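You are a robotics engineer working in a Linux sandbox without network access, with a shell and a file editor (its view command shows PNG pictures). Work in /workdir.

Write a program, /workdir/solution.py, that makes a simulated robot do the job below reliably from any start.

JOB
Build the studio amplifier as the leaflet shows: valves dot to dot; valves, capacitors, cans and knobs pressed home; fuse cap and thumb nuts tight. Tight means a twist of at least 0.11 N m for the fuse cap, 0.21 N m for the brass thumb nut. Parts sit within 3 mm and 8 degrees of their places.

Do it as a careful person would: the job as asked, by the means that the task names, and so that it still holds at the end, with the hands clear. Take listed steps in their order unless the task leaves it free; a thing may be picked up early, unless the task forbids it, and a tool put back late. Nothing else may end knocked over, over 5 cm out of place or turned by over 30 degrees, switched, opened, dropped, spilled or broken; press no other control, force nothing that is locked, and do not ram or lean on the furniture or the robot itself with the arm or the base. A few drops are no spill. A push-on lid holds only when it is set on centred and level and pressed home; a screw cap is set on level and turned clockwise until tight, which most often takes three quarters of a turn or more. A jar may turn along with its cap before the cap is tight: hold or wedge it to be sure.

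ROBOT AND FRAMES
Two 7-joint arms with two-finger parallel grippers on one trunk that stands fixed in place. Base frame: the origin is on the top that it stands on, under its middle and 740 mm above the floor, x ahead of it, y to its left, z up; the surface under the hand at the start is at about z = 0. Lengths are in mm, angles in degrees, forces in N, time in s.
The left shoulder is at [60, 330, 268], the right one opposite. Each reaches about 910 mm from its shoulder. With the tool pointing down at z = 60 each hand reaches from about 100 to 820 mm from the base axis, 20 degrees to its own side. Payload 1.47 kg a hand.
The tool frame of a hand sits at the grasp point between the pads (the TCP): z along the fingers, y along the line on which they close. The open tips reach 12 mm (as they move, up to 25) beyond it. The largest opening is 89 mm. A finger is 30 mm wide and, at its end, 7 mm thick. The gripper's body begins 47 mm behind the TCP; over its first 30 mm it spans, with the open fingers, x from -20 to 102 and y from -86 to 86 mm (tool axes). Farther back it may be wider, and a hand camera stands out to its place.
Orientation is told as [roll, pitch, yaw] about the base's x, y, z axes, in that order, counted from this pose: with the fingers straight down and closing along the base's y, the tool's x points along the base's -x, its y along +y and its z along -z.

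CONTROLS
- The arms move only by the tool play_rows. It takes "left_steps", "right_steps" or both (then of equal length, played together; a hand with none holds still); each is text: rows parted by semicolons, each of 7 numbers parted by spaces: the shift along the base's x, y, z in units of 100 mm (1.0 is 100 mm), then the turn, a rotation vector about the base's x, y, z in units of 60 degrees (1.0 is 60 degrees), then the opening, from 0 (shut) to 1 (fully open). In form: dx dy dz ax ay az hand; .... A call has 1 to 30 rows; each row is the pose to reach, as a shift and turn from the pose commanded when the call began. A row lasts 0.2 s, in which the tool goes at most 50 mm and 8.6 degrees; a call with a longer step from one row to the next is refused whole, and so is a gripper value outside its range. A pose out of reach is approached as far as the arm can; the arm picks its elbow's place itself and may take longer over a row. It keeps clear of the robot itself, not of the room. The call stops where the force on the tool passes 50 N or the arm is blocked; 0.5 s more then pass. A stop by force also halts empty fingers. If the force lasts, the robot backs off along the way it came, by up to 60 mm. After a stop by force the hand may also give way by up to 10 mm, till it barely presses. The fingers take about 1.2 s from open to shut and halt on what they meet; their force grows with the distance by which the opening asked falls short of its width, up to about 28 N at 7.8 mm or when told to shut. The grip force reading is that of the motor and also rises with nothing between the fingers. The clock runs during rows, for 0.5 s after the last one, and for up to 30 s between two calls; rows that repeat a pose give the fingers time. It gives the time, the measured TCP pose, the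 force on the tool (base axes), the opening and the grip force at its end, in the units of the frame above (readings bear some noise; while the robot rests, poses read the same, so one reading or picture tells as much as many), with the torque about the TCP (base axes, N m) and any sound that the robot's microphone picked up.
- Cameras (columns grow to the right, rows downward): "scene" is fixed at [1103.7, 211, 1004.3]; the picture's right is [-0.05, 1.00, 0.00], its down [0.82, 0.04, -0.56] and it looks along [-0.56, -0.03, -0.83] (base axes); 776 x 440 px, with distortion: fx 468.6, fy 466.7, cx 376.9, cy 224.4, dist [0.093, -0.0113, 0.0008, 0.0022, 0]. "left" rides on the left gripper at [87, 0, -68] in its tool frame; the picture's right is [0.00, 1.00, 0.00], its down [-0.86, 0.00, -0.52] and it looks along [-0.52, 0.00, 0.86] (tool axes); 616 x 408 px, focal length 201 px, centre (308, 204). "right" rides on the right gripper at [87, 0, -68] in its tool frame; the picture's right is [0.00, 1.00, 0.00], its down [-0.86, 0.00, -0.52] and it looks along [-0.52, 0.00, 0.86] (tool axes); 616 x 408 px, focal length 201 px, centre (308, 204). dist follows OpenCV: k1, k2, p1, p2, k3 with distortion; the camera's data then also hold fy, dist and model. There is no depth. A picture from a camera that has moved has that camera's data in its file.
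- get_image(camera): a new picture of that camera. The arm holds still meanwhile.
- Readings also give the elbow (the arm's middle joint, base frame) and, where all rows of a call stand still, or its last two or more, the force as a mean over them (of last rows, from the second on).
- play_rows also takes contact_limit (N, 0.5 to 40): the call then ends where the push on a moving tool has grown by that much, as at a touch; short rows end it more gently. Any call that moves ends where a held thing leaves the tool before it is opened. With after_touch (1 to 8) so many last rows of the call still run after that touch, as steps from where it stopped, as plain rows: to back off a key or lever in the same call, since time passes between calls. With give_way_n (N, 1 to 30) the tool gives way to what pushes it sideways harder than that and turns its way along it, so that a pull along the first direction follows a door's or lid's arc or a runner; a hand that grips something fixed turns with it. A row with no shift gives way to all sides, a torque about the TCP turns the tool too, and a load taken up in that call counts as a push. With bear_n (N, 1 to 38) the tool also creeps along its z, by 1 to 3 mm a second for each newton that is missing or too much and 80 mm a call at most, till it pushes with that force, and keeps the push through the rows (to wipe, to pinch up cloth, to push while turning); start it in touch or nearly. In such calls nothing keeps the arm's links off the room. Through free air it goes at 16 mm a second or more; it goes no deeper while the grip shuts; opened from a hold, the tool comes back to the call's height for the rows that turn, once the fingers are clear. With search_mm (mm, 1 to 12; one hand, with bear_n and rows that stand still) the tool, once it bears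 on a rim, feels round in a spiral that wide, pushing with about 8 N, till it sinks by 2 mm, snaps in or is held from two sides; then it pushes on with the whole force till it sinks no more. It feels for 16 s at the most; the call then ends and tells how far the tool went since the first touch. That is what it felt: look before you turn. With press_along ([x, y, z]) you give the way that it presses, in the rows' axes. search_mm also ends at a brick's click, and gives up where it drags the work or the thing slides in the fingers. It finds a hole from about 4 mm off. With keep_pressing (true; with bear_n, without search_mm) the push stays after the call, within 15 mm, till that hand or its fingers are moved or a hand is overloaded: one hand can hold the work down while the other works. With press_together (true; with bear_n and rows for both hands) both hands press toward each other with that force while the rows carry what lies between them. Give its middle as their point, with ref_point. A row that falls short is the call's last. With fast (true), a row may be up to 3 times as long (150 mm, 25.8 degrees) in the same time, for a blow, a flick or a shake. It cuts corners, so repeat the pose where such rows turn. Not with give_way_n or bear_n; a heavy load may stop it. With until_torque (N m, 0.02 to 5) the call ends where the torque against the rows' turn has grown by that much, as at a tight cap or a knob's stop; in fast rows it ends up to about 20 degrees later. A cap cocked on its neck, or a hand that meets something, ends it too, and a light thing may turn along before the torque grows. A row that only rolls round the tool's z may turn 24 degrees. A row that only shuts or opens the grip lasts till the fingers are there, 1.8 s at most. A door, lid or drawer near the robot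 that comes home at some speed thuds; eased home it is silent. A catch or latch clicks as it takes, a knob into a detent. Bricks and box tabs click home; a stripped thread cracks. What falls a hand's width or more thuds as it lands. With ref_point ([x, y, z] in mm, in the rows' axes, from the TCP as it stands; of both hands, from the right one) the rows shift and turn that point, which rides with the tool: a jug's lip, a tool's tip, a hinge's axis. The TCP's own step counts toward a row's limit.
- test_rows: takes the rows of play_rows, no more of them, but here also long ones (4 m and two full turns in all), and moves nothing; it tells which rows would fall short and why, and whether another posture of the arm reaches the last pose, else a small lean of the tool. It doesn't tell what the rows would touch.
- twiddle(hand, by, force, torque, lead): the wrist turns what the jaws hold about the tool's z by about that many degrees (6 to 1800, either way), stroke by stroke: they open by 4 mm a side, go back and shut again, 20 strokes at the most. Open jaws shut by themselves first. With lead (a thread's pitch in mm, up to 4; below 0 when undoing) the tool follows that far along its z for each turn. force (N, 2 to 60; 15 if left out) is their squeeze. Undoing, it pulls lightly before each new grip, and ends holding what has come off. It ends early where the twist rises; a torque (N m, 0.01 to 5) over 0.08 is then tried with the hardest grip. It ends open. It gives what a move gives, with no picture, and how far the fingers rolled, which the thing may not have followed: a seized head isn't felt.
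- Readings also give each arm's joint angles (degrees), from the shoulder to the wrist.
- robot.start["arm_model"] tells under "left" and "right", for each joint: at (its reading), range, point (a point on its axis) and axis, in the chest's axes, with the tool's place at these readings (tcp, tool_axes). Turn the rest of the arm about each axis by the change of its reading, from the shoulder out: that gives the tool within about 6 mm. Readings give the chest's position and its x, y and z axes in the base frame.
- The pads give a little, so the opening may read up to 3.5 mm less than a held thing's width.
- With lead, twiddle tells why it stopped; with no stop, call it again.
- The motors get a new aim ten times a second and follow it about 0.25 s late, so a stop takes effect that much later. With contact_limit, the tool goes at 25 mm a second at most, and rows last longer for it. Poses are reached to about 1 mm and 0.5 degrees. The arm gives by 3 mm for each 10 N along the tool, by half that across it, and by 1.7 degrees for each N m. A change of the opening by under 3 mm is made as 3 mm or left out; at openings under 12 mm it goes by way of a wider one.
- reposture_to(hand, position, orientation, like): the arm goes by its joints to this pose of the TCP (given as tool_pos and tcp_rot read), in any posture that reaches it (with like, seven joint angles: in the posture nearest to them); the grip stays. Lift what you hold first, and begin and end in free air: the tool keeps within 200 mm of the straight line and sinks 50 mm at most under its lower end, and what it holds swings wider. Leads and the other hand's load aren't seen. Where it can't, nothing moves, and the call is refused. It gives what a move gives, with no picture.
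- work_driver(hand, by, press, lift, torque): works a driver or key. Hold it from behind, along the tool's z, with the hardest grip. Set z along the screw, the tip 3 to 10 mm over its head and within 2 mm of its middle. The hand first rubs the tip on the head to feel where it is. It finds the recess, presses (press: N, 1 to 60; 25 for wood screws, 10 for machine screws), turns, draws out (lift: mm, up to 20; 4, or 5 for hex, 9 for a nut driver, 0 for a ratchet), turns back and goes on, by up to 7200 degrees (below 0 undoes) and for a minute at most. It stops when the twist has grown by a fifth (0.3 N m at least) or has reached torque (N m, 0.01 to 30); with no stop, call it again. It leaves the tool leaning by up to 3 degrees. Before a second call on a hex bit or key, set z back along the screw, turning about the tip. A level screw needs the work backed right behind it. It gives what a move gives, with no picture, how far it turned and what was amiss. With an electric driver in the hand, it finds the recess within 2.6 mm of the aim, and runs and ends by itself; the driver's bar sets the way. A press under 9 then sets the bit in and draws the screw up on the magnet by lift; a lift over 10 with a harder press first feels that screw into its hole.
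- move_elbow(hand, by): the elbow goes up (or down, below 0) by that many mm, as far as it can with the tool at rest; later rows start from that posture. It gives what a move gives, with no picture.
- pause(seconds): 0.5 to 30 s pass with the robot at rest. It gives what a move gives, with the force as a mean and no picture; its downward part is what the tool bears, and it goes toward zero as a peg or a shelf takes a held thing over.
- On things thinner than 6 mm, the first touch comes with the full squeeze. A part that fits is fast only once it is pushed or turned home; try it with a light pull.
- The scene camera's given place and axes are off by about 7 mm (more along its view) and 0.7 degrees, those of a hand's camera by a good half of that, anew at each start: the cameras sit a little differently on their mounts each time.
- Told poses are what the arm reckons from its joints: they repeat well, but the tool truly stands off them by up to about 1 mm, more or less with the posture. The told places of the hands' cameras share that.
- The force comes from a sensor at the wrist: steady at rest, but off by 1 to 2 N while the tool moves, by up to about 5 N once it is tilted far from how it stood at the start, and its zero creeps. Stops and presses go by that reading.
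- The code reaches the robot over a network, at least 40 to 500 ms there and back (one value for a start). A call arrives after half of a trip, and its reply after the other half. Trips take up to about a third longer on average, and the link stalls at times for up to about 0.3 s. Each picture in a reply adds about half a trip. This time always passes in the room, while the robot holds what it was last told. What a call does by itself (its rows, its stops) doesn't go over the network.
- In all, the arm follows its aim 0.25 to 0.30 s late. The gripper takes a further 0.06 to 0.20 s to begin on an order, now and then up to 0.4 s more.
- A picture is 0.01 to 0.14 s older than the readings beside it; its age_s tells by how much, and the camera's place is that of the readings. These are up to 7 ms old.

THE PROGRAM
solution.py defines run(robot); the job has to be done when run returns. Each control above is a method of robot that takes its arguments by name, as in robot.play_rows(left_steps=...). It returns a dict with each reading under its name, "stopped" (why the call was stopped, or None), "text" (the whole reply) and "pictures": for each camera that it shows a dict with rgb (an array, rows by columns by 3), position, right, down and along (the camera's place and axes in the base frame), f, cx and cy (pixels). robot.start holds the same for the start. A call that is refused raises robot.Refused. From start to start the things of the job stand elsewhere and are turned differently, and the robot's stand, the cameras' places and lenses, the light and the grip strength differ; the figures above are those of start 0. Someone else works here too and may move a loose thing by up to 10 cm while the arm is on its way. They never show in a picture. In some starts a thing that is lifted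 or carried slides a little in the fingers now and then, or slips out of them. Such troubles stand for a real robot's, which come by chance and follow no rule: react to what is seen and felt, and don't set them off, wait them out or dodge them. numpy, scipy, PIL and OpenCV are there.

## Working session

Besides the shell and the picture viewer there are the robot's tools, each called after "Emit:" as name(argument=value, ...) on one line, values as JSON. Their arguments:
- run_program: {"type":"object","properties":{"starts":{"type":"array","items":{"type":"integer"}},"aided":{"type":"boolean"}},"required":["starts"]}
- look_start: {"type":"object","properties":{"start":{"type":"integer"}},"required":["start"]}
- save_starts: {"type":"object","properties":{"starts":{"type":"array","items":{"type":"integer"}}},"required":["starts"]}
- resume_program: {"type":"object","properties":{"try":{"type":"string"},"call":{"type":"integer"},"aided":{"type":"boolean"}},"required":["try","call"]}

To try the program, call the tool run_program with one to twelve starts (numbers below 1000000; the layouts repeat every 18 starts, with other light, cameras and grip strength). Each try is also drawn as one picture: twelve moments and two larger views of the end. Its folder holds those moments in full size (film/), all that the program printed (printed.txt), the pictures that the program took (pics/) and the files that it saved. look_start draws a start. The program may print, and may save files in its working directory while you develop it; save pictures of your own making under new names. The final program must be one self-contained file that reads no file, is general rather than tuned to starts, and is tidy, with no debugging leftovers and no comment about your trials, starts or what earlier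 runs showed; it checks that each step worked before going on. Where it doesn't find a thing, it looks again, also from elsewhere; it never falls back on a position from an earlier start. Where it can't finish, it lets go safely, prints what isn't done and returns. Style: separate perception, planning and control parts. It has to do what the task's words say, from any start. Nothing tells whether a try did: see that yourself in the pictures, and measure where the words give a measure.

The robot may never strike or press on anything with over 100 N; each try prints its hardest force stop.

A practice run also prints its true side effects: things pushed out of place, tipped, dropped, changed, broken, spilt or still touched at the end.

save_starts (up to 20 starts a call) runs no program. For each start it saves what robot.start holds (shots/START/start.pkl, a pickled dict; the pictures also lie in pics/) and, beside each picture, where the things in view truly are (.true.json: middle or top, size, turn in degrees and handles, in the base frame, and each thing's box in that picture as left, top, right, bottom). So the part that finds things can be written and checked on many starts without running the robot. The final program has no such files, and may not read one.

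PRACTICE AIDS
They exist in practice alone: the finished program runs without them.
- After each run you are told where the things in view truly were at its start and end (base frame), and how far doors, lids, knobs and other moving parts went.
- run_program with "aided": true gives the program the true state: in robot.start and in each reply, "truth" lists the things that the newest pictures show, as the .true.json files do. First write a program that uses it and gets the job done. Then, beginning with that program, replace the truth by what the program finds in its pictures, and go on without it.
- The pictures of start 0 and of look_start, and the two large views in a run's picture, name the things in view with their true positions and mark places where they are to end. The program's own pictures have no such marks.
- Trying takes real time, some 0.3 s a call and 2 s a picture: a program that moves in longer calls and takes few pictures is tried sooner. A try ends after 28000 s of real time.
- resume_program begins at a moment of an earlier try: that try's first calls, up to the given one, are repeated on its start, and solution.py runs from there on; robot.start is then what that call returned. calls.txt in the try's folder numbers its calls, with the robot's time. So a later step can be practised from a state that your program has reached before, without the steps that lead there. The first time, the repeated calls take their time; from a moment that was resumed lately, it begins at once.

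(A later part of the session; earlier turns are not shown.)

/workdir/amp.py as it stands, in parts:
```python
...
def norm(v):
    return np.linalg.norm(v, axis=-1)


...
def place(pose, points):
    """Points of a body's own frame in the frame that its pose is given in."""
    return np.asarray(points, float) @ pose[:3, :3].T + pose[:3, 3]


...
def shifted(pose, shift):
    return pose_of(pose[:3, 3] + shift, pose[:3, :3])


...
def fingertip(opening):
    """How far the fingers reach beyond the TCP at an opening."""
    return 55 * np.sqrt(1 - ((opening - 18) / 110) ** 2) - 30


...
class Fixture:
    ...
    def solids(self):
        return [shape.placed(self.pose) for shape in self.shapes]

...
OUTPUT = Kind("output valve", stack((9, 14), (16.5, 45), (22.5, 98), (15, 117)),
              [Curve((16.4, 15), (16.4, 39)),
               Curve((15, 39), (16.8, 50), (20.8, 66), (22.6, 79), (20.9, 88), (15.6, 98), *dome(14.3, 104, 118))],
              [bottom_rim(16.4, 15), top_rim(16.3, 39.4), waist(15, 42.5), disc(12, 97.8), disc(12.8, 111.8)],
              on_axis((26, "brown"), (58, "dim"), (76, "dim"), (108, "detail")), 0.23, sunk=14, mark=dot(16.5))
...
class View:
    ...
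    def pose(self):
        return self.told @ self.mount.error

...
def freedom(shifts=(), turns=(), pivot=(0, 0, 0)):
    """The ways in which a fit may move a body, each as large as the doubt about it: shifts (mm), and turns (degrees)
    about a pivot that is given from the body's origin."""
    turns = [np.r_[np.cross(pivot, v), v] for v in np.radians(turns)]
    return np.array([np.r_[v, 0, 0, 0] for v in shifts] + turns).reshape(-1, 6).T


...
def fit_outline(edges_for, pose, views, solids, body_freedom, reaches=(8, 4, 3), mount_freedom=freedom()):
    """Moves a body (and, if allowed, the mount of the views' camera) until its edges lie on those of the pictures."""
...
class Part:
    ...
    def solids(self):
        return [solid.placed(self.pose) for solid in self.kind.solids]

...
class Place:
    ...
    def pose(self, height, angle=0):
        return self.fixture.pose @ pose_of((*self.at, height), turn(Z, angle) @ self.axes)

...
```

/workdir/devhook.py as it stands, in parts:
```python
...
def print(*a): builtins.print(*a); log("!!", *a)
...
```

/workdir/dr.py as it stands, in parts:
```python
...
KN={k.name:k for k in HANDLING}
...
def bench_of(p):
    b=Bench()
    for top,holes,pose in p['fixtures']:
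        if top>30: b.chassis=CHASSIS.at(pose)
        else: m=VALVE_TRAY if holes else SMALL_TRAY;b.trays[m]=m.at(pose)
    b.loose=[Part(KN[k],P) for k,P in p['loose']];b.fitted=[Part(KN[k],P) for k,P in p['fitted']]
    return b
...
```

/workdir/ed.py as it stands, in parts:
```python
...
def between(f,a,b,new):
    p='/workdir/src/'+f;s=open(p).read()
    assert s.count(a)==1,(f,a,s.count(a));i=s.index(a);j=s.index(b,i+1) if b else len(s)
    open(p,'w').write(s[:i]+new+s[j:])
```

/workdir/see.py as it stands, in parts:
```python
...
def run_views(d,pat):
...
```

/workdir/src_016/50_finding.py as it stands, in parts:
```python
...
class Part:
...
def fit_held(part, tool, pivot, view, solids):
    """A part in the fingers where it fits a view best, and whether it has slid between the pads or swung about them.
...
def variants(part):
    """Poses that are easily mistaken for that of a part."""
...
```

```bash
cd /workdir && cat src/80_fitter.py
```

```text
# ======================================================================================================================
# Control: handling the parts
# ======================================================================================================================

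TRIAL_FORCE, FULL_FORCE = 18, 37
PECKS = [(0, 0, 0), (2.5, 0, 0), (-2.5, 0, 0), (0, 0, 7), (0, 0, -7),      # ahead, aside and turned
         (1.2, 2.2, 0), (-1.2, -2.2, 0), (1.2, -2.2, 0), (-1.2, 2.2, 0)]


class Fitter:
    """Takes parts from where they are and puts them in their sockets."""

    def __init__(self, arms, scout, bench):
        self.arms, self.scout, self.bench = arms, scout, bench
        self.source = None       # the part that was last picked up, as it lay before

    def fit(self, kind, at):
        """Puts a part of this kind in its socket, by way of a tray if it has to be taken anew."""
        socket, handling = socket_for(kind, at, self.bench), HANDLING[kind]
        for _ in range(8):
            hand, spot = self.fetch(kind, socket)
            if spot is socket:
                break
            self.put_down(hand, spot)
        else:
            raise Setback(f"the {kind.name} cannot be taken so that it fits")
        if kind.keyed and not hand.load.oriented:
            self.scout.read_key(hand)
        if handling.snaps:
            self.press_in(hand, socket)
        else:
            self.set_in(hand, socket)
            if handling.torque:
                self.screw_down(hand, socket)
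            hand.release()
        with suppress(Setback):
            hand.withdraw()
        if kind is FUSE and self.scout.finds_holder_empty(hand):
            raise Setback("the fuse is not in its holder")
        self.bench.fitted.append(Part(kind, pose_of((*at, handling.home))))

    def fetch(self, kind, socket):
        """Picks up a part of this kind; returns the hand that has it and the place to which it can take it."""
        for _ in range(6):
            part, grasp = self.choose(kind, socket)
            hand, planned = self.arms.use(grasp.side), part.pose
            if isinstance(grasp, Shove):
                self.shove(hand, part, grasp)
                continue
            try:
                self.arms.go(hand, backed(planned @ grasp.grip, STANDOFF), grasp.opening)
                if not self.scout.confirm(part, hand.view()):
                    if not self.scout.examine(part):
                        self.scout.take_stock([part.middle])
                elif pose_gap(planned @ grasp.grip, part.pose @ grasp.grip) < 6:
                    self.pick(hand, part, grasp)
                    return hand, grasp.place
            except Setback:
                part.failed += (grasp,)
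                raise
        raise Setback(f"the {kind.name} is never where it was seen")

    def choose(self, kind, socket):
        """The part of this kind to take (one that is in the way, else one that is easy to take) and the grasp for it;
        if none can be taken, a shove that frees one."""
        bench = self.bench
        home = nearest_side(bench.tray_of(kind).pose[:3, 3])
        linkages = {side: self.arms.hands[side].linkage for side in sorted(SHOULDERS, key=lambda side: side != home)}
        parts = [part for part in bench.loose if part.kind is kind]
        if not parts:
            raise Impasse(f"the {kind.name} is nowhere to be found")
        for part in sorted(parts, key=lambda part: (bench.ground(part.middle[None])[0] < PLATE, not part.upright)):
            if (part.doubtful or not part.examined and kind.marked_on("side", "top")) and not self.scout.examine(part):
                raise Setback(f"the {kind.name} was not where it had been seen")
            grasp = plan_move(part, socket, bench, linkages)
            if grasp:
                return part, grasp
        for part in parts:
            shove = not part.failed and plan_shove(part, bench, linkages)
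            if shove:
                return part, shove
            part.failed = ()
            part.doubt()
        raise Setback(f"no {kind.name} can be got at")

    def shove(self, hand, part, shove):
        """Pushes a part along with the shut fingers till it is in the open or meets something."""
        self.arms.go(hand, backed(shove.start, STANDOFF), 0)
        hand.grip(0)
        part.doubt()
        if not hand.touch(shove.start, 6, stride=5):
            hand.touch(shove.end, 4, stride=4)
            way = unit((shove.end - shove.start)[:3, 3])
            part.pose = shifted(part.pose, max(0, (hand.pose - shove.start)[:3, 3] @ way - SHOVE_GAP) * way)
            hand.touch(shifted(hand.pose, -3 * way), 4)
        hand.withdraw()

    def pick(self, hand, part, grasp):
        tool = part.pose @ grasp.grip
        hand.line(backed(tool, STANDOFF - 15))
        if abs(hand.opening - grasp.opening) > 3:
            hand.grip(grasp.opening)
        if hand.touch(tool, 6, stride=5) and hand.off(tool) > 2:
            part.doubt()
            raise Setback(f"the hand met something on its way to the {part.kind.name}")
        hand.settle(tool, 0.8)
        if not hand.take(replace(part, pose=inverse(grasp.grip), examined=part.examined and part.upright, failed=())):
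            hand.grip(grasp.opening)
            part.doubt()
            if len(part.failed) > 1:
                self.bench.loose.remove(part)
            raise Setback(f"the fingers missed the {part.kind.name}")
        self.bench.loose.remove(part)
        self.source = part
        hand.line(shifted(hand.pose, STANDOFF * Z), 15)

    def aim(self, hand, spot, height, angle):
        """The tool's pose that has the held part's foot at this height over its place."""
        return spot.pose(height, angle) @ inverse(hand.load.pose)

    def bring(self, hand, spot):
        """Carries the held part high over its place and makes sure of that; returns which way round it goes in."""
        low = spot.seat + STANDOFF
        high = max(low, *(shape.top + 15 for shape in spot.fixture.shapes))
        for _ in range(3):
            solids = self.arms.obstacles(hand)
            angle = plan_turn(hand.linkage, hand.pose, hand.load, spot, solids)
            if angle is None:
                raise Setback(f"there is no room to put the {hand.load.kind.name} in as it is held")
            tools = [self.aim(hand, spot, height, angle) for height in np.linspace(low, high, 4)]
            self.arms.go(hand, tools[max(np.flatnonzero(hand.linkage.posture_for(tools)[1]), default=0)])
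            planned = self.aim(hand, spot, spot.seat, angle)
            found = self.scout.line_up(hand, spot, 6, sidestep=58 * (hand.load.kind is GUARD))
            if not found and spot.fixture is self.bench.chassis:
                self.scout.locate_chassis(hand, spot.fixture.pose)
            elif pose_gap(planned, self.aim(hand, spot, spot.seat, angle)) < 7:
                break
        if HANDLING[hand.load.kind].torque and spot.fixture is self.bench.chassis:
            back = turning_room(hand.linkage, hand.joints, planned, spot.pose(0)[:3, 3], 1, hand.opening + 9, solids)
            hand.roll(hand.held.pose[:3, 3], back)
            angle += back
        return angle

    def lower(self, hand, spot, angle):
        """Lines the held part up by sight just over its place, and lowers it till it touches."""
        if hand.touch(self.aim(hand, spot, spot.clear + 9, angle), 6, stride=5):
            raise Setback(f"something is in the {hand.load.kind.name}'s way")
        self.scout.line_up(hand, spot, 2)
        hand.settle(self.aim(hand, spot, spot.clear + 6, angle))
        hand.tare()
        if spot.clear - spot.strands < 30 or not hand.touch(self.aim(hand, spot, spot.strands + 8, angle), 3, stride=5):
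            hand.touch(self.aim(hand, spot, spot.seat - 3, angle), 3)

    def raise_off(self, hand, spot):
        """Lifts the held part off its place; tells whether it came away freely."""
        return not hand.touch(shifted(hand.pose, (spot.clear + 9 - hand.foot_height) * Z), 10, stride=5)

    def set_in(self, hand, spot):
        """Sets the held part in a place that takes it without force."""
        angle = self.bring(hand, spot)
        for turned in (0, 0.5, -0.5):
            self.lower(hand, spot, angle + turned)
            if not spot.takes(hand.foot_height) and hand.load.kind is GUARD:
                hand.nestle(6)
            elif not spot.takes(hand.foot_height):
                hand.search(8, 3)
            if spot.takes(hand.foot_height):
                return angle
            self.raise_off(hand, spot)
        raise Setback(f"the {hand.load.kind.name} finds no way in")

    def put_down(self, hand, spot):
        angle = self.set_in(hand, spot)
        part = replace(hand.load, pose=spot.pose(spot.seat, angle))
        self.leave(hand, part.rested(min(spot.seat, self.bench.ground(part.middle[None])[0])))

    def leave(self, hand, part):
        """Lets go of the held part, which should come to rest as given."""
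        part.oriented &= part.upright
        part.doubt()
        self.bench.loose.append(part)
        hand.release(12)
        hand.withdraw()

    def press(self, hand, socket, foot, sunk=False):
        """Presses harder and harder on a part whose foot is this far below the hand, turning it the way its key urges.
        The full force is used only once the part sinks; tells whether it did."""
        axes, start, force = hand.pose[:3, :3], hand.pose[2, 3], 3
        for _ in range(14):
            force = min(force + 5, FULL_FORCE if sunk else TRIAL_FORCE)
            hand.push(force, axes)
            height = hand.pose[2, 3] - foot
            sunk = sunk or start - hand.pose[2, 3] > 3.5 or socket.takes(height)
            stalled = force == (FULL_FORCE if sunk else TRIAL_FORCE) and abs(hand.twist) < (0.15 if sunk else 0.06)
            if hand.snapped or stalled or height < socket.seat - 4:
                break
            axes = turn(Z, np.clip((3.5 if sunk else 10) * hand.twist, -1.3, 1.3)) @ axes
        hand.push(2, axes)
        return sunk

    def press_in(self, hand, socket):
        """Presses the held part home, trying a little to the side or turned if it finds no way in."""
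        kind, angle = hand.load.kind, self.bring(hand, socket)
        for ahead, aside, turned in PECKS:
            self.lower(hand, socket.beside(turn(Z, heading_of(hand.pose)) @ (ahead, aside, 0)), angle + turned * kind.keyed)
            sunk = hand.snapped or self.press(hand, socket, hand.pose[2, 3] - hand.foot_height)
            if sunk and not hand.snapped:
                self.scout.check_load(hand, hand.view())
            if hand.snapped or sunk and socket.takes(hand.foot_height - 2) or not self.raise_off(hand, socket):
                break
        else:
            hand.load.examined = hand.load.oriented = False
            raise Setback(f"the {kind.name} finds no way in")
        standing = Part(kind, socket.pose(max(hand.foot_height, socket.seat), angle), examined=True)
        hand.release()
        if not hand.snapped:
            self.bench.loose.append(standing)
            self.press_on(hand, kind, socket)
            self.bench.loose.remove(standing)
        elif kind is KNOB:
            self.true_up(hand, Part(kind, socket.pose(socket.seat)))

    def press_on(self, hand, kind, socket):
        """Presses with the shut fingers on a part that stands in its socket."""
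        def tips_at(height):
            return pose_of(socket.pose(height + kind.height)[:3, 3] - fingertip(0) * hand.pose[:3, 2], hand.pose[:3, :3])

        hand.withdraw(60)
        hand.line(tips_at(socket.strands + 15))
        hand.grip(0)
        hand.tare()
        hand.touch(tips_at(socket.seat - 3), 3)
        foot = tips_at(socket.seat)[2, 3] - socket.seat
        self.press(hand, socket, foot, sunk=True)
        if not hand.snapped and abs(hand.pose[2, 3] - foot - socket.seat) > 1.5:
            raise Setback(f"the {kind.name} does not go home")

    def true_up(self, hand, knob):
        """Turns a knob that has been pressed home till its pointer stands right."""
        centre = knob.pose[:3, 3]
        for _ in range(2):
            error = self.scout.read_pointer(hand, knob)
            if abs(error) < 5.5:
                return
            spin = heading_of(inverse(spun(knob.pose, error)) @ hand.pose)
            hand.roll(centre, 22.5 - spin % 45)
            hand.grip(0)
            hand.roll(centre, -error, 2, until_torque=0.25)
            hand.release()

    def screw_down(self, hand, socket):
        """Turns the held part clockwise, stroke by stroke, till it has been felt to be tight twice running."""
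        kind, solids = hand.load.kind, self.arms.obstacles(hand)
        handling, centre = HANDLING[kind], (socket.pose(0)[:3, 3] + hand.held.pose[:3, 3]) / 2 * (1, 1, 0)
        turned = stops = 0
        for _ in range(40):
            room, before = turning_room(hand.linkage, hand.joints, hand.pose, centre, -1, kind.width + 9, solids), hand.pose
            stopped = hand.roll(centre, -room, 8 if stops else 20, bear_n=4, until_torque=handling.torque)
            turned += (heading_of(before) - heading_of(hand.pose) + 30) % 360 - 30
            cocked = stopped and turned < handling.thread / 2
            if cocked:
                hand.roll(centre, 60)
                turned -= 60
            stops = stops + 1 if stopped and not cocked else 0
            if stops == 2:
                return
            if turned > 1.3 * handling.thread + 400:
                break
            height = np.interp(turned, (0, handling.thread), (handling.seat, handling.home))
            centre = self.shift_grip(hand, centre + height * Z, 60 if stops else 300, solids) * (1, 1, 0)
        if hand.touch(shifted(hand.pose, 12 * Z), 9):
            hand.release()
            raise Impasse(f"the {kind.name} does not come tight")
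        self.source.examined = hand.load.examined = False
        raise Setback(f"the {kind.name} does not take the thread")

    def shift_grip(self, hand, foot, most, solids):
        """Lets go of a part that stands on its thread, turns back and takes it again; returns where it was felt."""
        kind = hand.load.kind
        hand.release()
        tool = pose_of(foot) @ grip_on(kind, heading_of(hand.pose))
        hand.line(shifted(tool, 3 * Z))
        back = min(most, turning_room(hand.linkage, hand.joints, tool, foot, 1, kind.width + 9, solids))
        hand.roll(foot, back, 23)
        hand.settle(swung(tool, turn(Z, back), foot), 0.7)
        before = hand.pose
        if not hand.take(Part(kind, inverse(grip_on(kind, 0)))):
            hand.grip(kind.width + 9)
            raise Setback(f"the {kind.name} is gone from its thread")
        closing = before[:3, 1]
        return foot + closing * (closing @ (hand.pose[:3, 3] - foot)) * 0.7

    def recover(self):
        """After a setback, frees the hands and finds out where things are."""
        for hand in self.arms.hands.values():
            if hand.load and not hand.holds(hand.load):
                lost, hand.load = hand.held.middle, None
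                hand.withdraw(max(TRAVEL_HEIGHT - hand.pose[2, 3], 10))
                self.scout.take_stock([lost, self.source.middle])
            elif hand.load:
                self.put_back(hand)
            elif hand.pose[2, 3] < TRAVEL_HEIGHT - 40:
                hand.withdraw()
        self.scout.take_stock()

    def put_back(self, hand):
        """Stands the held part on a tray, or else lays it where it came from."""
        bench, part = self.bench, self.source
        hand.line(shifted(hand.pose, max(200 - hand.foot_height, 0) * Z), 15)
        self.scout.check_load(hand, hand.view())
        for spot in standing_places(hand.held, bench):
            if plan_turn(hand.linkage, hand.pose, hand.load, spot, self.arms.obstacles(hand)) is not None:
                try:
                    return self.put_down(hand, spot)
                except Setback:
                    if not (hand.load and hand.holds(hand.load)):
                        raise
        tool = part.pose @ inverse(hand.load.pose)
        self.arms.go(hand, shifted(tool, STANDOFF * Z))
        hand.touch(shifted(tool, -2 * Z), 3, stride=4)
        self.leave(hand, hand.held)
```

```bash
cd /workdir && cat ev_held.py; cat two.sh; cat dr.py; grep -n "capacitor" runs/016_start116/log.txt | head -60
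```

```text
from dv import *
import amp
rng=np.random.default_rng(1)
CASES=[]
for d in sorted(glob.glob('runs/010_start5*')+glob.glob('runs/010_start6[012]')+glob.glob('runs/009_*')):
    for pat in('high*valve','hover*valve','high*capacitor','hover*capacitor'):
        for v in load(d,pat)[:7]:
            if not v.p.get('load'): continue
            nm,P=v.p['load'];K={k.name:k for k in KINDS.values()}[nm]
            tr=[t for t in truth_of(v) if KINDS.get(t['name']) is K]
            if not tr: continue
            t=min(tr,key=lambda t:norm(np.array(t['centre'])-place(P,K.height/2*Z)))
            if t['tilt']>1 or angle_between(v.tool[:3,2],-Z)>3: continue
            T=pose_of(np.array(t['centre'])-K.height/2*Z,turn(Z,t['yaw']))
            CASES.append((d[-2:],K,v,T,rng.normal(size=3)))
def evaluate(K,label=''):
    E=[];S=[];sl=0
    for d,k,v,T,r in CASES:
        if k is not K: continue
        x,y,z=v.tool[:3,:3].T
        P=shifted(T,1.2*r[0]*x+0.8*r[2]*z)
        pads=place(v.tool,(fingertip(v.p['width'])-8)*Z)
        seen,slid=fit_held(Part(K,P),v.tool,pads,v,[])
        e=(place(seen.pose,K.height/2*Z)-place(T,K.height/2*Z))@v.tool[:3,:3];f=(seen.pose[:3,3]-T[:3,3])@v.tool[:3,:3]
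        E.append(np.r_[e,f[0]]);S.append(seen.score);sl+=slid
    E=np.array(E);print(f'{K.name[:6]} {label:14} n{len(E)} slid{sl} mean',E.mean(0),'sd',E.std(0),'max',abs(E).max(0),f'score {np.mean(S):.2f} min {np.min(S):.2f}')
def ring(r,z,b=0): return Edges.circle((0,0,z),r,b,spacing=2.5)
def band(r,z,b=0): return Edges.circle((0,0,z),r,b,faces=((1,0),(1,0)),spacing=2.5)
if __name__=='__main__':
    new={DRIVER:dict(bottom=bottom_rim(13.8,13.8),neck=band(12.8,41.2),top=top_rim(14.8,38.8),getter=ring(11.8,75),mica=ring(9.8,69.5)),
         RECTIFIER:dict(bottom=bottom_rim(16,13),neck=band(15.5,41),top=top_rim(17.2,38.2),getter=ring(15.5,101),mica=ring(12,90.8)),
         OUTPUT:dict(bottom=bottom_rim(16.5,14.5),neck=band(15,42.5),top=top_rim(17.2,38.8),getter=ring(12.8,111.8),mica=ring(12,97.8))}
    evaluate(CAPACITOR)
    for K,n in new.items():
        old=list(K.rims);evaluate(K,'old')
        for names in(['bottom','top'],['bottom','top','neck'],['bottom','top','mica'],['bottom','top','getter'],list(n)):
            K.rims=[n[a] for a in names];evaluate(K,'+'.join(a[0] for a in names))
        K.rims=old+[n['neck'],n['getter'],n['mica']];evaluate(K,'old+n+g+m')
#!/bin/bash
export OMP_NUM_THREADS=1 OPENBLAS_NUM_THREADS=1
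f=$1; shift
python3 $f 0 2 "$@" > o0.txt 2>&1 &
python3 $f 1 2 "$@" > o1.txt 2>&1; wait; cat o0.txt o1.txt | sort -k2,2 -s
from dv import *
import os
KN={k.name:k for k in HANDLING}
def one(d,name,M):
    p=pickle.load(open(f'{d}/{name}','rb'));T=pose_of(*p['tool'])
    v=View(p,M[p['side']],[s.placed(T) for s in finger_solids(p['width'])+HAND_SOLIDS[:2]]);v.p=p;v.name=name;v.tool=T;v.side=p['side'];return v
def mounts(d):
    M={}
    for f in sorted(glob.glob(d+'/p[0-9]*again*.pkl')):
        s={'l':'left','r':'right'}[os.path.basename(f).split('_')[1]]
        if s not in M: p=pickle.load(open(f,'rb'));M[s]=Mount(p['error'],p['white'])
    return M
def bench_of(p):
    b=Bench()
    for top,holes,pose in p['fixtures']:
        if top>30: b.chassis=CHASSIS.at(pose)
        else: m=VALVE_TRAY if holes else SMALL_TRAY;b.trays[m]=m.at(pose)
    b.loose=[Part(KN[k],P) for k,P in p['loose']];b.fitted=[Part(KN[k],P) for k,P in p['fitted']]
    return b
def sets():
    for f in sorted(glob.glob('/workdir/runs/013_*/again*.pkl')):
        yield os.path.dirname(f),pickle.load(open(f,'rb')),f[-6:-4]
def again_views(d,A,M):
    V=[]
    for a,b in A['pairs']:
        v=one(d,a,M);v.earlier=one(d,b,M);V.append(v)
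    return V
def drops():
    for d in sorted(glob.glob('/workdir/runs/013_*')):
        if os.path.exists(d+'/drops.pkl'):
            M=mounts(d)
            for i,r in enumerate(pickle.load(open(d+'/drops.pkl','rb'))):
                r.update(d=d,id=f'{d[-2:]}.{i}',M=M,K=KN[r['kind']]);yield r
def closeups(r): return [one(r['d'],n,r['M']) for n in r['views']]
LAB=pickle.load(open('/workdir/labels.pkl','rb')) if os.path.exists('/workdir/labels.pkl') else {}
def links(d):
    st=pickle.load(open(d+'/start.pkl','rb'))
    return {s:Linkage(st['arm_model'][s],np.array(st['chest position'])) for s in SHOULDERS}
def free_socket(K,b):
    for k,at in STEPS:
        if k is K and not any(q.kind is K and norm(q.pose[:2,3]-at)<5 for q in b.fitted): return socket_for(K,at,b)
def home_links(K,b,L):
    home=nearest_side(b.tray_of(K).pose[:3,3]);return {s:L[s] for s in sorted(L,key=lambda s:s!=home)}
def say(g,so):
    if not g: return 'NONE'
    return f"{g.side[0]} pitch{angle_between(g.grip[:3,2],-Z):.0f} cost{g.cost:.0f} "+('socket' if g.place is so else 'stand' if g.place.axes[2,2]>.5 else 'lie')
def say(g,so,K=None):
    if not g: return 'NONE'
    if not hasattr(g,'grip'): return f'SHOVE {g}'
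    s=f"{g.side[0]} pitch{angle_between(g.grip[:3,2],-Z):.0f} open{g.opening:.0f} cost{g.cost:.0f} "
    return s+('socket' if g.place is so else f'tilt{angle_between(g.place.axes[:,2],Z):.0f} seat{g.place.seat:.0f} at{np.round(g.place.pose(0)[:2,3])}')+(' endwise' if abs(g.grip[2,1])>.7 else '')
def plot(b,q,extra=(),half=110,size=300):
    c=q.middle;g=np.linspace(-half,half,size);P=np.stack(np.meshgrid(c[0]+g,c[1]-g),-1);P=np.dstack([P,np.zeros((size,size))])
    def height(S):
        h=np.zeros((size,size))
        for s in S:
            if norm(s.pose[:2,3]-c[:2])<half*1.5+norm(s.half): h=np.maximum(h,np.nan_to_num(1e5*(1-s.entry(np.r_[c[:2],1e5],P)),neginf=0))
        return h
    h=height(b.obstacles(without=q));im=np.dstack([255-np.clip(h*1.3,0,230)]*3).astype(np.uint8)
    im[height(q.solids)>0]=(255,80,80)
    for S,col in extra: m=height(S)>0;im[m]=im[m]//2+np.array(col)//2
    return np.ascontiguousarray(im)
62:FOUND capacitor 0.34 [ 179.4 -145.6   49.5] 
64:FOUND capacitor 0.33 [ 278.6 -187.9   49.5] 
277:STEP capacitor (-22, 68) cpu43
278:GRASP capacitor right from tilt0 [ 179.4 -145.6   49.5] spin-60 pitch0 cost7.7 open47 socket
284:  pic p051_r_overcapacitor.pkl call217
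285:CONFIRM capacitor True 0.70 at[ 179.4 -144.7    7.    45.     0. ] mark -
292:  pic p052_r_highcapacitor.pkl call224
293:LOAD capacitor True 0.26 slid0 at[335.4 172.  196.8  44.8   0.9] mark - in tool [-0.7  0.3 77.2] [  0.9   0.  -57. ]
296:!! Setback: something is in the capacitor's way.
299:  pic p053_r_highcapacitor.pkl call227
300:LOAD capacitor True 0.26 slid0 at[335.5 170.6 201.2  45.1   0.3] mark - in tool [-0.4  1.  77.2] [  0.7  -0.1 -57. ]
302:  pic p054_r_highcapacitor.pkl call229
303:LOAD capacitor True 0.26 slid0 at[ 331.2 -135.6   92.6   45.1    0.2] mark - in tool [-0.2  0.9 77.1] [  0.8  -0.  -57. ]
307:  pic p055_r_highcapacitor.pkl call232
308:LOAD capacitor True 0.25 slid0 at[157.1 -25.   91.7  45.1   0.6] mark - in tool [ 0.3  0.7 77.7] [  0.3  -0.1 -57. ]
312:  pic p056_r_highcapacitor.pkl call235
313:LOAD capacitor True 0.29 slid0 at[ 179.  -146.5   92.    44.8    0.4] mark - in tool [-0.5  0.4 76.9] [  0.9   0.  -57. ]
322:  pic p057_r_examinecapacitor.pkl call242
326:  pic p058_r_examinecapacitor.pkl call246
329:  pic p059_r_examinecapacitor.pkl call249
330:EXAMINE capacitor True 0.54 at[ 179.2 -145.2  105.    44.8  180. ] [ 179.2 -145.2  105.    44.8  180. ] mark -
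331:STEP capacitor (-22, 68) cpu46
332:GRASP capacitor right from tilt0 [ 278.6 -187.9   49.5] spin-110 pitch0 cost2.3 open47 socket
336:  pic p060_r_overcapacitor.pkl call253
337:CONFIRM capacitor True 0.68 at[ 278.5 -187.     7.    45.     0. ] mark -
343:  pic p061_r_highcapacitor.pkl call259
344:LOAD capacitor True 0.66 slid0 at[336.3 169.1 198.1  45.1   1. ] mark - in tool [-0.6  0.  75.7] [  0.8   0.2 -57. ]
347:  pic p062_r_hovercapacitor.pkl call261
348:LOAD capacitor True 0.63 slid0 at[335.3 169.2  58.1  45.1   0.1] mark - in tool [-0.6 -0.1 76.1] [  0.7   0.1 -57. ]
359:STEP capacitor (34, 68) cpu46
360:GRASP capacitor right from tilt180 [ 179.2 -145.2   62.5] spin-100 pitch120 cost16.9 open46 to tilt90 seat16.4 [525.4   3.3]
362:  pic p063_r_overcapacitor.pkl call272
363:CONFIRM capacitor True 0.73 at[ 179.  -144.3  105.    44.8  180. ] mark -
369:  pic p064_r_highcapacitor.pkl call278
370:LOAD capacitor True 0.60 slid1 at[523.8   1.4 102.4 -45.9  94.7] mark - in tool [22.1 -0.2  1.7] [-46.8   0.1  32.6]
372:  pic p065_r_hovercapacitor.pkl call280
373:LOAD capacitor True 0.56 slid0 at[526.    3.5  25.9 -45.1  90.5] mark - in tool [22.3  0.   1.7] [-46.6   0.1  32.8]
380:  pic p066_r_examinecapacitor.pkl call287
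382:  pic p067_r_examinecapacitor.pkl call289
385:  pic p068_r_examinecapacitor.pkl call292
386:EXAMINE capacitor True 0.55 at[459.4 -64.1  16.  -43.4  88.6] [459.4 -64.1  16.  -43.4  88.6] mark -
387:GRASP capacitor right from tilt89 [488.7 -33.3  17. ] spin-100 pitch60 cost7.5 open46 to tilt0 seat7.0 [ 331.  -134.6]
389:  pic p069_r_overcapacitor.pkl call294
390:CONFIRM capacitor True 0.71 at[458.7 -63.3  16.5 -44.8  90.1] mark -
396:  pic p070_r_highcapacitor.pkl call300
397:LOAD capacitor True 0.75 slid0 at[ 332.2 -135.6   93.6   25.     1.1] mark - in tool [-59.9   0.1  50.1] [ 49.9  -0.  -27.6]
400:  pic p071_r_hovercapacitor.pkl call302
401:LOAD capacitor True 0.72 slid0 at[ 331.6 -134.4   29.1   24.8    0.3] mark - in tool [-60.    0.1  49.8] [ 50.   -0.  -27.4]
411:  pic p072_r_examinecapacitor.pkl call311
414:  pic p073_r_examinecapacitor.pkl call314
416:  pic p074_r_examinecapacitor.pkl call316
417:EXAMINE capacitor True 0.68 at[ 330.6 -134.3    7.    24.8    0. ] [ 330.6 -134.3    7.    24.8    0. ] mark -
418:GRASP capacitor right from tilt0 [ 330.6 -134.3   49.5] spin30 pitch0 cost0.2 open47 socket
420:  pic p075_r_overcapacitor.pkl call318
421:CONFIRM capacitor True 0.50 at[ 329.5 -136.     7.    24.8    0. ] mark -
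432:  pic p077_r_highcapacitor.pkl call328
433:LOAD capacitor True 0.71 slid0 at[373.4 210.2 198.2  44.8   0.2] mark - in tool [-1.7  0.7 76.2] [ -0.2   0.2 -57. ]
436:  pic p078_r_hovercapacitor.pkl call330
437:LOAD capacitor True 0.68 slid0 at[374.  208.8  58.8  44.9   0.1] mark - in tool [-1.4  0.3 75.8] [ -0.1   0.1 -57. ]
```

```bash
cd /workdir && cat src/40_views.py | sed -n 1,215p
```

```text
# ======================================================================================================================
# Perception: pictures and outlines
# ======================================================================================================================

COLOURS = ["blue", "red", "brown", "dark", "dim", "brass", "metal", "wood", "detail", "any"]


@dataclass
class Mount:
    """What has been learned about a camera: how it sits off its told place, and how it shows the white plate."""
    error: np.ndarray = field(default_factory=pose_of)
    white: np.ndarray = field(default_factory=lambda: np.ones(3))


def tones_of(rgb):
    """Brightness and two colour differences, scaled so that a step looks alike in light and in shade."""
    r, g, b = np.moveaxis(np.log(cv2.GaussianBlur(rgb.astype(np.float32), (0, 0), 0.6) + 40), -1, 0)
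    return np.dstack([(r + g + b) / 3, 0.7 * (r - g), 0.45 * (r + g - 2 * b)])


class View:
    """A picture with the camera that took it and whatever of the hand stands in its way."""

    def __init__(self, picture, mount, blind=()):
        self.rgb, self.focal = picture["rgb"], picture["f"]
        self.centre = np.array([picture["cx"], picture["cy"]]) - 0.5
        if "dist" in picture:
            given = np.array([[self.focal, 0, self.centre[0]], [0, picture["fy"], self.centre[1]], [0, 0, 1]])
            wanted = np.array([[self.focal, 0, self.centre[0]], [0, self.focal, self.centre[1]], [0, 0, 1]])
            self.rgb = cv2.undistort(self.rgb, given, np.array(picture["dist"], float), None, wanted)
        axes = Rotation.from_matrix(np.array([picture["right"], picture["down"], picture["along"]]).T).as_matrix()
        self.told, self.mount, self.blind = pose_of(picture["position"], axes), mount, list(blind)
        self.changes = np.ones(self.rgb.shape[:2], np.float16)

    @property
    def pose(self):
        return self.told @ self.mount.error

    @property
    def eye(self):
        return self.pose[:3, 3]

    def project(self, points):
        """Pixels of the points; those behind the camera land outside the picture."""
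        local = unplace(self.pose, points)
        return np.where(local[..., 2:] > 10, local[..., :2] / np.maximum(local[..., 2:], 10) * self.focal + self.centre, -99)

    def contains(self, pixels, border=2):
        height, width = self.rgb.shape[:2]
        return ((pixels >= border) & (pixels < np.array([width, height]) - 1 - border)).all(axis=-1)

    def sees(self, points, solids=()):
        unhidden = free_range([*self.blind, *solids], self.eye, points) > norm(points - self.eye) - 1.5
        return self.contains(self.project(points)) & unhidden

    def rays(self, coarse):
        """The lines of sight of a coarser picture, in the camera's frame."""
        height, width = self.rgb.shape[:2]
        pixels = np.stack(np.meshgrid(np.arange(0, width + coarse, coarse), np.arange(0, height + coarse, coarse)), axis=-1)
        return np.dstack([(pixels - self.centre) / self.focal, np.ones(pixels.shape[:2])])

    def depths(self, solids, coarse):
        """The depth at which the solids begin, for a coarser picture."""
        rays = self.rays(coarse)
        depths = free_range([*self.blind, *solids], self.eye, place(self.pose, rays)) / norm(rays)
        return np.minimum(depths, 5000).astype(np.float32)

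    def read(self, image, pixels):
        """An image of the picture's size, read between its pixels."""
        flat = np.asarray(pixels, np.float32).reshape(-1, 2)
        rows = np.resize(flat, (len(flat) // 1024 + 1, 1024, 2))
        values = cv2.remap(image, rows, None, cv2.INTER_LINEAR, borderMode=cv2.BORDER_REPLICATE)
        return values.reshape(-1, *image.shape[2:])[:len(flat)].reshape(pixels.shape[:-1] + image.shape[2:])

    def at(self, image, points):
        return self.read(image, self.project(points))

    @cached_property
    def tones(self):
        return tones_of(self.rgb)

    def compare(self, earlier, masked):
        """Notes how plainly (0 to 1) each pixel differs from all that an earlier view from the same place showed about
        there; where that view showed one of the masked solids, anything counts as a change."""
        rays = self.rays(1)[:-1, :-1] @ self.pose[:3, :3].T
        ground = self.eye + rays * (TRAY_TOP - self.eye[2]) / np.minimum(rays[..., 2:], -0.01)
        new, old = self.tones, earlier.at(tones_of(earlier.rgb), ground)
        excess = [np.maximum(a - cv2.dilate(b, None), cv2.erode(b, None) - a) for a, b in ((new, old), (old, new))]
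        mask = np.isfinite(free_range(masked, self.eye, ground[1::2, 1::2])).repeat(2, axis=0).repeat(2, axis=1)
        self.changes[:] = np.maximum(ramp(norm(np.max(excess, axis=0, initial=0)), 0.04, 0.13), mask)

    @cached_property
    def colours(self):
        """For each kind of surface, how much (0 to 255) every pixel looks like it, as far as it counts as changed."""
        r, g, b = np.moveaxis(cv2.GaussianBlur((self.rgb / self.mount.white).astype(np.float32), (0, 0), 0.7) + 0.02, -1, 0)
        light, redness, blueness = np.maximum(r, np.maximum(g, b)), np.log(r / g), np.log(b / g)
        contrast = norm(self.tones - cv2.medianBlur(self.tones, 5)) + norm(self.tones - cv2.blur(self.tones, (9, 9)))
        maps = {"blue": ramp(blueness - redness, 0.25, 0.5),
                "red": ramp(redness, 0.45, 0.7) * ramp(blueness, -0.45, -0.25),
                "brown": ramp(redness, 0.22, 0.38) * ramp(blueness, -0.15, -0.3) * ramp(light, 0.6, 0.45),
                "dark": ramp(light, 0.45, 0.16) * ramp(abs(redness), 0.55, 0.35),
                "dim": ramp(light, 0.6, 0.38),
                "brass": np.maximum(ramp(blueness, -0.45, -0.65) * ramp(light, 0.28, 0.4), ramp(g, 1.05, 1.15)),
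                "metal": ramp(blueness, -0.2, -0.1) * ramp(light, 0.35, 0.5),
                "wood": ramp(redness, 0.06, 0.13) * ramp(abs(blueness + 0.33), 0.25, 0.17) * ramp(light, 0.42, 0.55),
                "detail": ramp(cv2.blur(contrast, (3, 3)), 0.03, 0.1),
                "any": np.ones_like(light)}
        return (255 * np.dstack([maps[name] * self.changes for name in COLOURS])).astype(np.uint8)


class EdgeProbe:
    """Short scans across a body's expected edges in several views, and how they move when the body or camera does."""
    STEP = 0.5

    def __init__(self, edges_for, pose, views, solids, reach):
        self.offsets = np.arange(-reach, reach + 0.01, self.STEP)
        scans = [self.scan(edges_for(unplace(pose, view.eye)), pose, view, solids) for view in views]
        self.strength, self.body, self.camera = (np.concatenate(column) for column in zip(*scans))
        self.view_index = np.concatenate([np.full(len(scan[0]), i) for i, scan in enumerate(scans)])

    def scan(self, edges, pose, view, solids):
        points = place(pose, edges.points)
        seen = np.flatnonzero(view.sees(points, solids))
        seen = seen[np.unique(view.project(points[seen]) // 2 @ (1, 1000), return_index=True)[1]]
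        points, camera = points[seen], view.pose
        across = unit(np.cross(edges.tangents[seen] @ pose[:3, :3].T, points - view.eye))
        polarity = np.sign(np.sum(across * (edges.brighter[seen] @ pose[:3, :3].T), axis=1))
        local, local_across = unplace(camera, points), across @ camera[:3, :3]
        gain = (view.focal / local[:, 2] / norm(local_across[:, :2]))[:, None]
        steps = np.r_[self.offsets[:2] - 2 * self.STEP, self.offsets, self.offsets[-2:] + 2 * self.STEP]
        normal = unit(local_across[:, None, :2])
        pixels = view.project(points)[:, None] + steps[:, None] * normal
        one, other = (view.read(view.tones, pixels + side * normal[..., ::-1] * (1, -1)) for side in (-0.8, 0.8))
        rise = (one[:, 4:] + other[:, 4:] - one[:, :-4] - other[:, :-4]) / 2
        strength = np.maximum(norm(rise) - 0.8 * norm(one - other)[:, 2:-2], 0)
        strength *= ramp(rise[..., 0] * polarity[:, None], -0.03, 0)
        return (strength, gain * np.hstack([across, np.cross(points - pose[:3, 3], across)]),
                -gain * np.hstack([local_across, np.cross(local, local_across)]))

    @cached_property
    def peaks(self):
        """Offsets and weights (0 to 1) of the edges that each scan crosses."""
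        before, here, after = self.strength[:, :-2], self.strength[:, 1:-1], self.strength[:, 2:]
        is_peak = (here > before) & (here >= after)
        shift = 0.5 * (before - after) / np.minimum(before - 2 * here + after, -1e-6)
        weight = is_peak * here ** 2 / (here ** 2 + 0.09 ** 2)
        order = np.argsort(-weight, axis=1)[:, :5]
        offsets = self.offsets[1:-1] + self.STEP * np.clip(shift, -1, 1)
        return np.take_along_axis(offsets, order, 1), np.take_along_axis(weight, order, 1)

    def match(self, moved, width):
        """Where each scan finds its edge near the expected offset, and how well (0 to 1)."""
        offsets, weight = self.peaks
        weight = weight * np.exp(-0.5 * ((offsets - moved[:, None]) / width) ** 2)
        return np.sum(weight * offsets, axis=1) / (weight.sum(axis=1) + 1e-9), weight.max(axis=1)

    def search(self, motion):
        """The step whose motion brings most scans onto an edge, found by narrowing rounds of trials."""
        offsets, weight = self.peaks
        table = (weight[:, None] * np.exp(-0.5 * ((offsets[:, None] - self.offsets[:, None]) / 1.2) ** 2)).max(axis=2)
        chance, size = np.random.default_rng(0), motion.shape[1]
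        best = np.zeros((1, size))
        for spread, count in ((1.2, 100 * size), (0.45, 8 * size), (0.2, 8 * size)):
            trials = np.vstack([best, (best + spread * chance.normal(size=(count, *best.shape))).reshape(-1, size)])
            column = np.rint((trials @ motion.T - self.offsets[0]) / self.STEP).astype(int)
            hits = table[np.arange(len(table)), np.clip(column, 0, table.shape[1] - 1)]
            best = trials[np.argsort(0.004 * np.sum(trials ** 2, axis=1) - hits.mean(axis=1))[:6]]
        return best[0]


def freedom(shifts=(), turns=(), pivot=(0, 0, 0)):
    """The ways in which a fit may move a body, each as large as the doubt about it: shifts (mm), and turns (degrees)
    about a pivot that is given from the body's origin."""
    turns = [np.r_[np.cross(pivot, v), v] for v in np.radians(turns)]
    return np.array([np.r_[v, 0, 0, 0] for v in shifts] + turns).reshape(-1, 6).T


def nudged(pose, twist):
    return pose_of(pose[:3, 3] + twist[:3], Rotation.from_rotvec(twist[3:]).as_matrix() @ pose[:3, :3])


@dataclass
class Fit:
    pose: np.ndarray
    support: float           # the share of the expected edges that the pictures show
    count: int               # how many points on them could be seen


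def fit_outline(edges_for, pose, views, solids, body_freedom, reaches=(8, 4, 3), mount_freedom=freedom()):
    """Moves a body (and, if allowed, the mount of the views' camera) until its edges lie on those of the pictures."""
    split = body_freedom.shape[1]
    total = np.zeros(split + mount_freedom.shape[1])
    quality = np.zeros(0)
    for reach in reaches:
        probe = EdgeProbe(edges_for, pose, views, solids, reach)
        motion = np.hstack([probe.body @ body_freedom, probe.camera @ mount_freedom])
        if len(motion) < 8:
            return Fit(pose, 0.0, len(motion))
        step = probe.search(motion) if reach > 4 else np.zeros_like(total)
        for width in np.geomspace(min(reach / 3, 1.6), 0.7, 8):
            found, quality = probe.match(motion @ step, width)
            weighted = motion.T * quality / (2 * width ** 2)
            step = np.linalg.solve(weighted @ motion + np.eye(len(step)), weighted @ found - total)
        total += step
        pose = nudged(pose, body_freedom @ step[:split])
        if len(step) > split:
            views[0].mount.error = views[0].mount.error @ nudged(pose_of(), mount_freedom @ step[split:])
    return Fit(pose, float(quality.mean()), len(quality))


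# ======================================================================================================================
# Perception: the chassis and the trays
# ======================================================================================================================

def spot_chassis(views):
```

```bash
cd /workdir && cat ed.py && python3 - <<'E'
from ed import *
between('src/50_finding.py','def fit_held(','def variants(','''def fit_held(part, tool, pivot, view, solids):
    """A part in the fingers where it fits a view best, and whether it has slid between the pads or swung about them.
    A barrel-shaped bulb may also rock from pad to pad."""
    x, y, z = tool[:3, :3].T

    def fit(pose, slid, reaches=(18, 8, 4, 3)):
        rock = 1.2 * slid if part.kind is OUTPUT else 0.4
        ways = freedom([slid * x, 0.4 * y, slid * z], [1.4 * slid * y, rock * x, 0.4 * z], pivot - pose[:3, 3])
        return fit_outline(part.kind.outline, pose, [view], solids, ways, reaches)

    best = firm = fit(part.pose, 1, (5, 3))
    for sag, margin in ((0, 1.2), (24, 1.5)):
        if not sag or best.support < part.kind.shows:
            loose = fit(shifted(part.pose, sag * (y[2] * y - Z)), 6)
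            best = loose if loose.support > margin * best.support else best
    return Part(part.kind, best.pose, best.support), best is not firm


''')
E
sed -n '/^def fit_held/,/^def variants/p' src/50_finding.py; ./mk.sh; cat dv.py | head -40
```

```text
import sys
def sub(f,a,b,n=1):
    p='/workdir/src/'+f;s=open(p).read()
    assert s.count(a)==n,(f,a[:60],s.count(a))
    open(p,'w').write(s.replace(a,b))
def between(f,a,b,new):
    p='/workdir/src/'+f;s=open(p).read()
    assert s.count(a)==1,(f,a,s.count(a));i=s.index(a);j=s.index(b,i+1) if b else len(s)
    open(p,'w').write(s[:i]+new+s[j:])
def fit_held(part, tool, pivot, view, solids):
    """A part in the fingers where it fits a view best, and whether it has slid between the pads or swung about them.
    A barrel-shaped bulb may also rock from pad to pad."""
    (x, y, z), pivot = tool[:3, :3].T, pivot - part.pose[:3, 3]
    fits = []
    for slid, reaches in ((1, (5, 3)), (6, (18, 8, 4, 3))):
        rock = 1.2 * slid if part.kind is OUTPUT else 0.4
        ways = freedom([slid * x, 0.4 * y, slid * z], [1.4 * slid * y, rock * x, 0.4 * z], pivot)
        fits.append(fit_outline(part.kind.outline, part.pose, [view], solids, ways, reaches))
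    slid = fits[1].support > 1.2 * fits[0].support
    return Part(part.kind, fits[slid].pose, fits[slid].support), slid


def variants(part):
from amp import *
STAND=MAST+COLUMNS
import pickle,glob,time,json,sys
from cam import hcat,vcat,save,grid
np.set_printoptions(precision=2,suppress=True,linewidth=170)
def oldview(f,mount):
    p=pickle.load(open(f,'rb'));T=pose_of(*p['tool'])
    v=View(p,mount,[s.placed(T) for s in finger_solids(p['width'])+HAND_SOLIDS[:2]]);v.p=p;return v
def desc(T): return np.r_[T[:3,3],bearing(T[:3,0]),angle_between(T[:3,2],Z)]
def load(d,pat='*'):
    "all views of a run folder, with the last calibration of each camera"
    M={'left':Mount(),'right':Mount()};V=[]
    for f in sorted(glob.glob(f'{d}/p[0-9]*_{pat}.pkl')):
        p=pickle.load(open(f,'rb'));m=M[p['side']];m.error=p['error'];m.white=p['white']/((1.05,1,.9) if '/008_' in '/'+d else 1)
        T=pose_of(*p['tool']);v=View(p,m,[s.placed(T) for s in finger_solids(p['width'])+HAND_SOLIDS[:2]]);v.p=p;v.name=f.split('/')[-1][:-4];v.tool=T;v.side=p['side'];V.append(v)
    return V
def truth_of(v): return v.p['truth'] or []
def crop(v,P,half_mm,size=220):
    c=v.project(np.array(P,float));d=unplace(v.pose,P)[2];h=half_mm*v.focal/d;s=size/(2*h)
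    M=np.array([[s,0,size/2-s*c[0]],[0,s,size/2-s*c[1]]])
    return cv2.warpAffine(v.rgb,M,(size,size),flags=cv2.INTER_CUBIC),M
def dots(im,M,px,col=(0,255,0)):
    for p in px@M[:,:2].T+M[:,2]:
        x,y=int(round(p[0])),int(round(p[1]))
        if 0<=x<im.shape[1]-1 and 0<=y<im.shape[0]-1: im[y:y+2,x:x+2]=col
    return im
def target_of(v):
    "truth thing that a close-up was aimed at"
    tag=v.name.split('_')[2];c=[t for t in truth_of(v) if t['name'].replace(' ','')==tag]
    if not c: return None
    return min(c,key=lambda t:min(angle_between(np.array(t['centre'])-v.eye,v.pose[:3,2])*2,norm((np.array(t['centre'])-v.tool[:3,3])[:2])))
RUNS=sorted(glob.glob('/workdir/runs/008_*'))
KINDS={'can capacitor':CAPACITOR,'driver valve':DRIVER,'rectifier valve':RECTIFIER,'output valve':OUTPUT,'fluted knob':KNOB,'fuse cap':CAP,'shield can':CAN,'cartridge fuse':FUSE,'valve guard':GUARD,'nut':NUT}
def upright_pose(t): return pose_of((*t['centre'][:2],t['foot_top_z'][0]),turn(Z,t['yaw']))
def overlay(v,K,P,half=None,size=260,col=(0,255,0)):
    im,M=crop(v,place(P,(0,0,K.height/2)),half or max(K.height*.55,K.solids[0].half[0]*1.1)+10,size)
    return dots(im,M,v.project(place(P,K.outline(unplace(P,v.eye)).points)),col)
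def with_nuts(tr):
    t=[t for t in tr if t['name']=='fuse cap'][0];T=pose_of(t['centre'],turn(Z,t['yaw']))
    return tr+[dict(name='nut',centre=place(T,q),yaw=t['yaw'],tilt=0,foot_top_z=[20,36],size=[28,28,16]) for q in((-160,70,-5),(-80,70,-5))]Traceback (most recent call last):
  File "<stdin>", line 2, in <module>
  File "/workdir/ed.py", line 7, in between
    p='/workdir/src/'+f;s=open(p).read()
                          ~~~~^^^
FileNotFoundError: [Errno 2] No such file or directory: '/workdir/src/src/50_finding.py'
```

```bash
cd /workdir && cp amp.py amp16.py && python3 - <<'E'
from ed import *
between('50_finding.py','def fit_held(','def variants(','''def fit_held(part, tool, pivot, view, solids):
    """A part in the fingers where it fits a view best, and whether it has slid between the pads or swung about them.
    A barrel-shaped bulb may also rock from pad to pad."""
    x, y, z = tool[:3, :3].T

    def fit(pose, slid, reaches=(18, 8, 4, 3)):
        rock = 1.2 * slid if part.kind is OUTPUT else 0.4
        ways = freedom([slid * x, 0.4 * y, slid * z], [1.4 * slid * y, rock * x, 0.4 * z], pivot - pose[:3, 3])
        return fit_outline(part.kind.outline, pose, [view], solids, ways, reaches)

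    best = firm = fit(part.pose, 1, (5, 3))
    for sag, margin in ((0, 1.2), (24, 1.5)):
        if not sag or best.support < part.kind.shows:
            loose = fit(shifted(part.pose, sag * (y[2] * y - Z)), 6)
            best = loose if loose.support > margin * best.support else best
    return Part(part.kind, best.pose, best.support), best is not firm


''')
E
./mk.sh
cat > fh.py <<'E'
from see import *
import amp16
i,n=map(int,sys.argv[1:3])
for d in sorted(glob.glob('/workdir/runs/01[56]_start*'))[i::n]:
    for v in run_views(d,'*_high')+run_views(d,'*_hover'):
        if not v.p.get('load'): continue
        nm,P=v.p['load'];K=KN[nm];b=bench_of(v.p);pads=place(v.tool,(fingertip(v.p['width'])-8)*Z)
        a,sa=fit_held(Part(K,P),v.tool,pads,v,b.solids())
        K16={k.name:k for k in amp16.HANDLING}[nm]
        if a.score<K.shows*1.0 or sa:
            o,so=amp16.fit_held(amp16.Part(K16,P),v.tool,pads,v,b.solids())
            diff=norm(o.middle-a.middle)
            print('x',d[-12:],v.name,f'new {a.score:.2f} {int(sa)} old {o.score:.2f} {int(so)} diff {diff:.1f}',(a.middle-place(P,K.height/2*Z))@v.tool[:3,:3],'DIFF' if diff>0.5 else '')
E
time ./two.sh fh.py > fh.txt; wc -l fh.txt; grep DIFF fh.txt; grep -v DIFF fh.txt | awk '{print $3}' | sed 's/p[0-9]*_._//' | sort | uniq -c
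```

```text
28 fh.txt
x 016_start116 p052_r_highcapacitor.pkl new 0.76 1 old 0.26 0 diff 28.2 [ 0.08  0.33 28.9 ] DIFF
x 016_start116 p053_r_highcapacitor.pkl new 0.76 1 old 0.28 0 diff 27.3 [-0.09  0.57 27.99] DIFF
x 016_start116 p054_r_highcapacitor.pkl new 0.77 1 old 0.27 0 diff 27.5 [-0.14 -0.05 28.51] DIFF
x 016_start116 p055_r_highcapacitor.pkl new 0.73 1 old 0.25 0 diff 27.2 [ 0.15 -0.23 27.6 ] DIFF
x 016_start116 p056_r_highcapacitor.pkl new 0.73 1 old 0.29 0 diff 27.2 [-0.77 -0.32 27.58] DIFF
      4 highcapacitor.pkl
      1 highfuse.pkl
      1 highknob.pkl
      1 highoutputvalve.pkl
      2 highrectifiervalve.pkl
      1 highshieldcan.pkl
      1 highthumbnut.pkl
      4 highvalveguard.pkl
      1 hovercapacitor.pkl
      1 hoverrectifiervalve.pkl
      3 hoverthumbnut.pkl
      3 hovervalveguard.pkl
real	0m23.707s
user	0m41.158s
sys	0m1.524s
```

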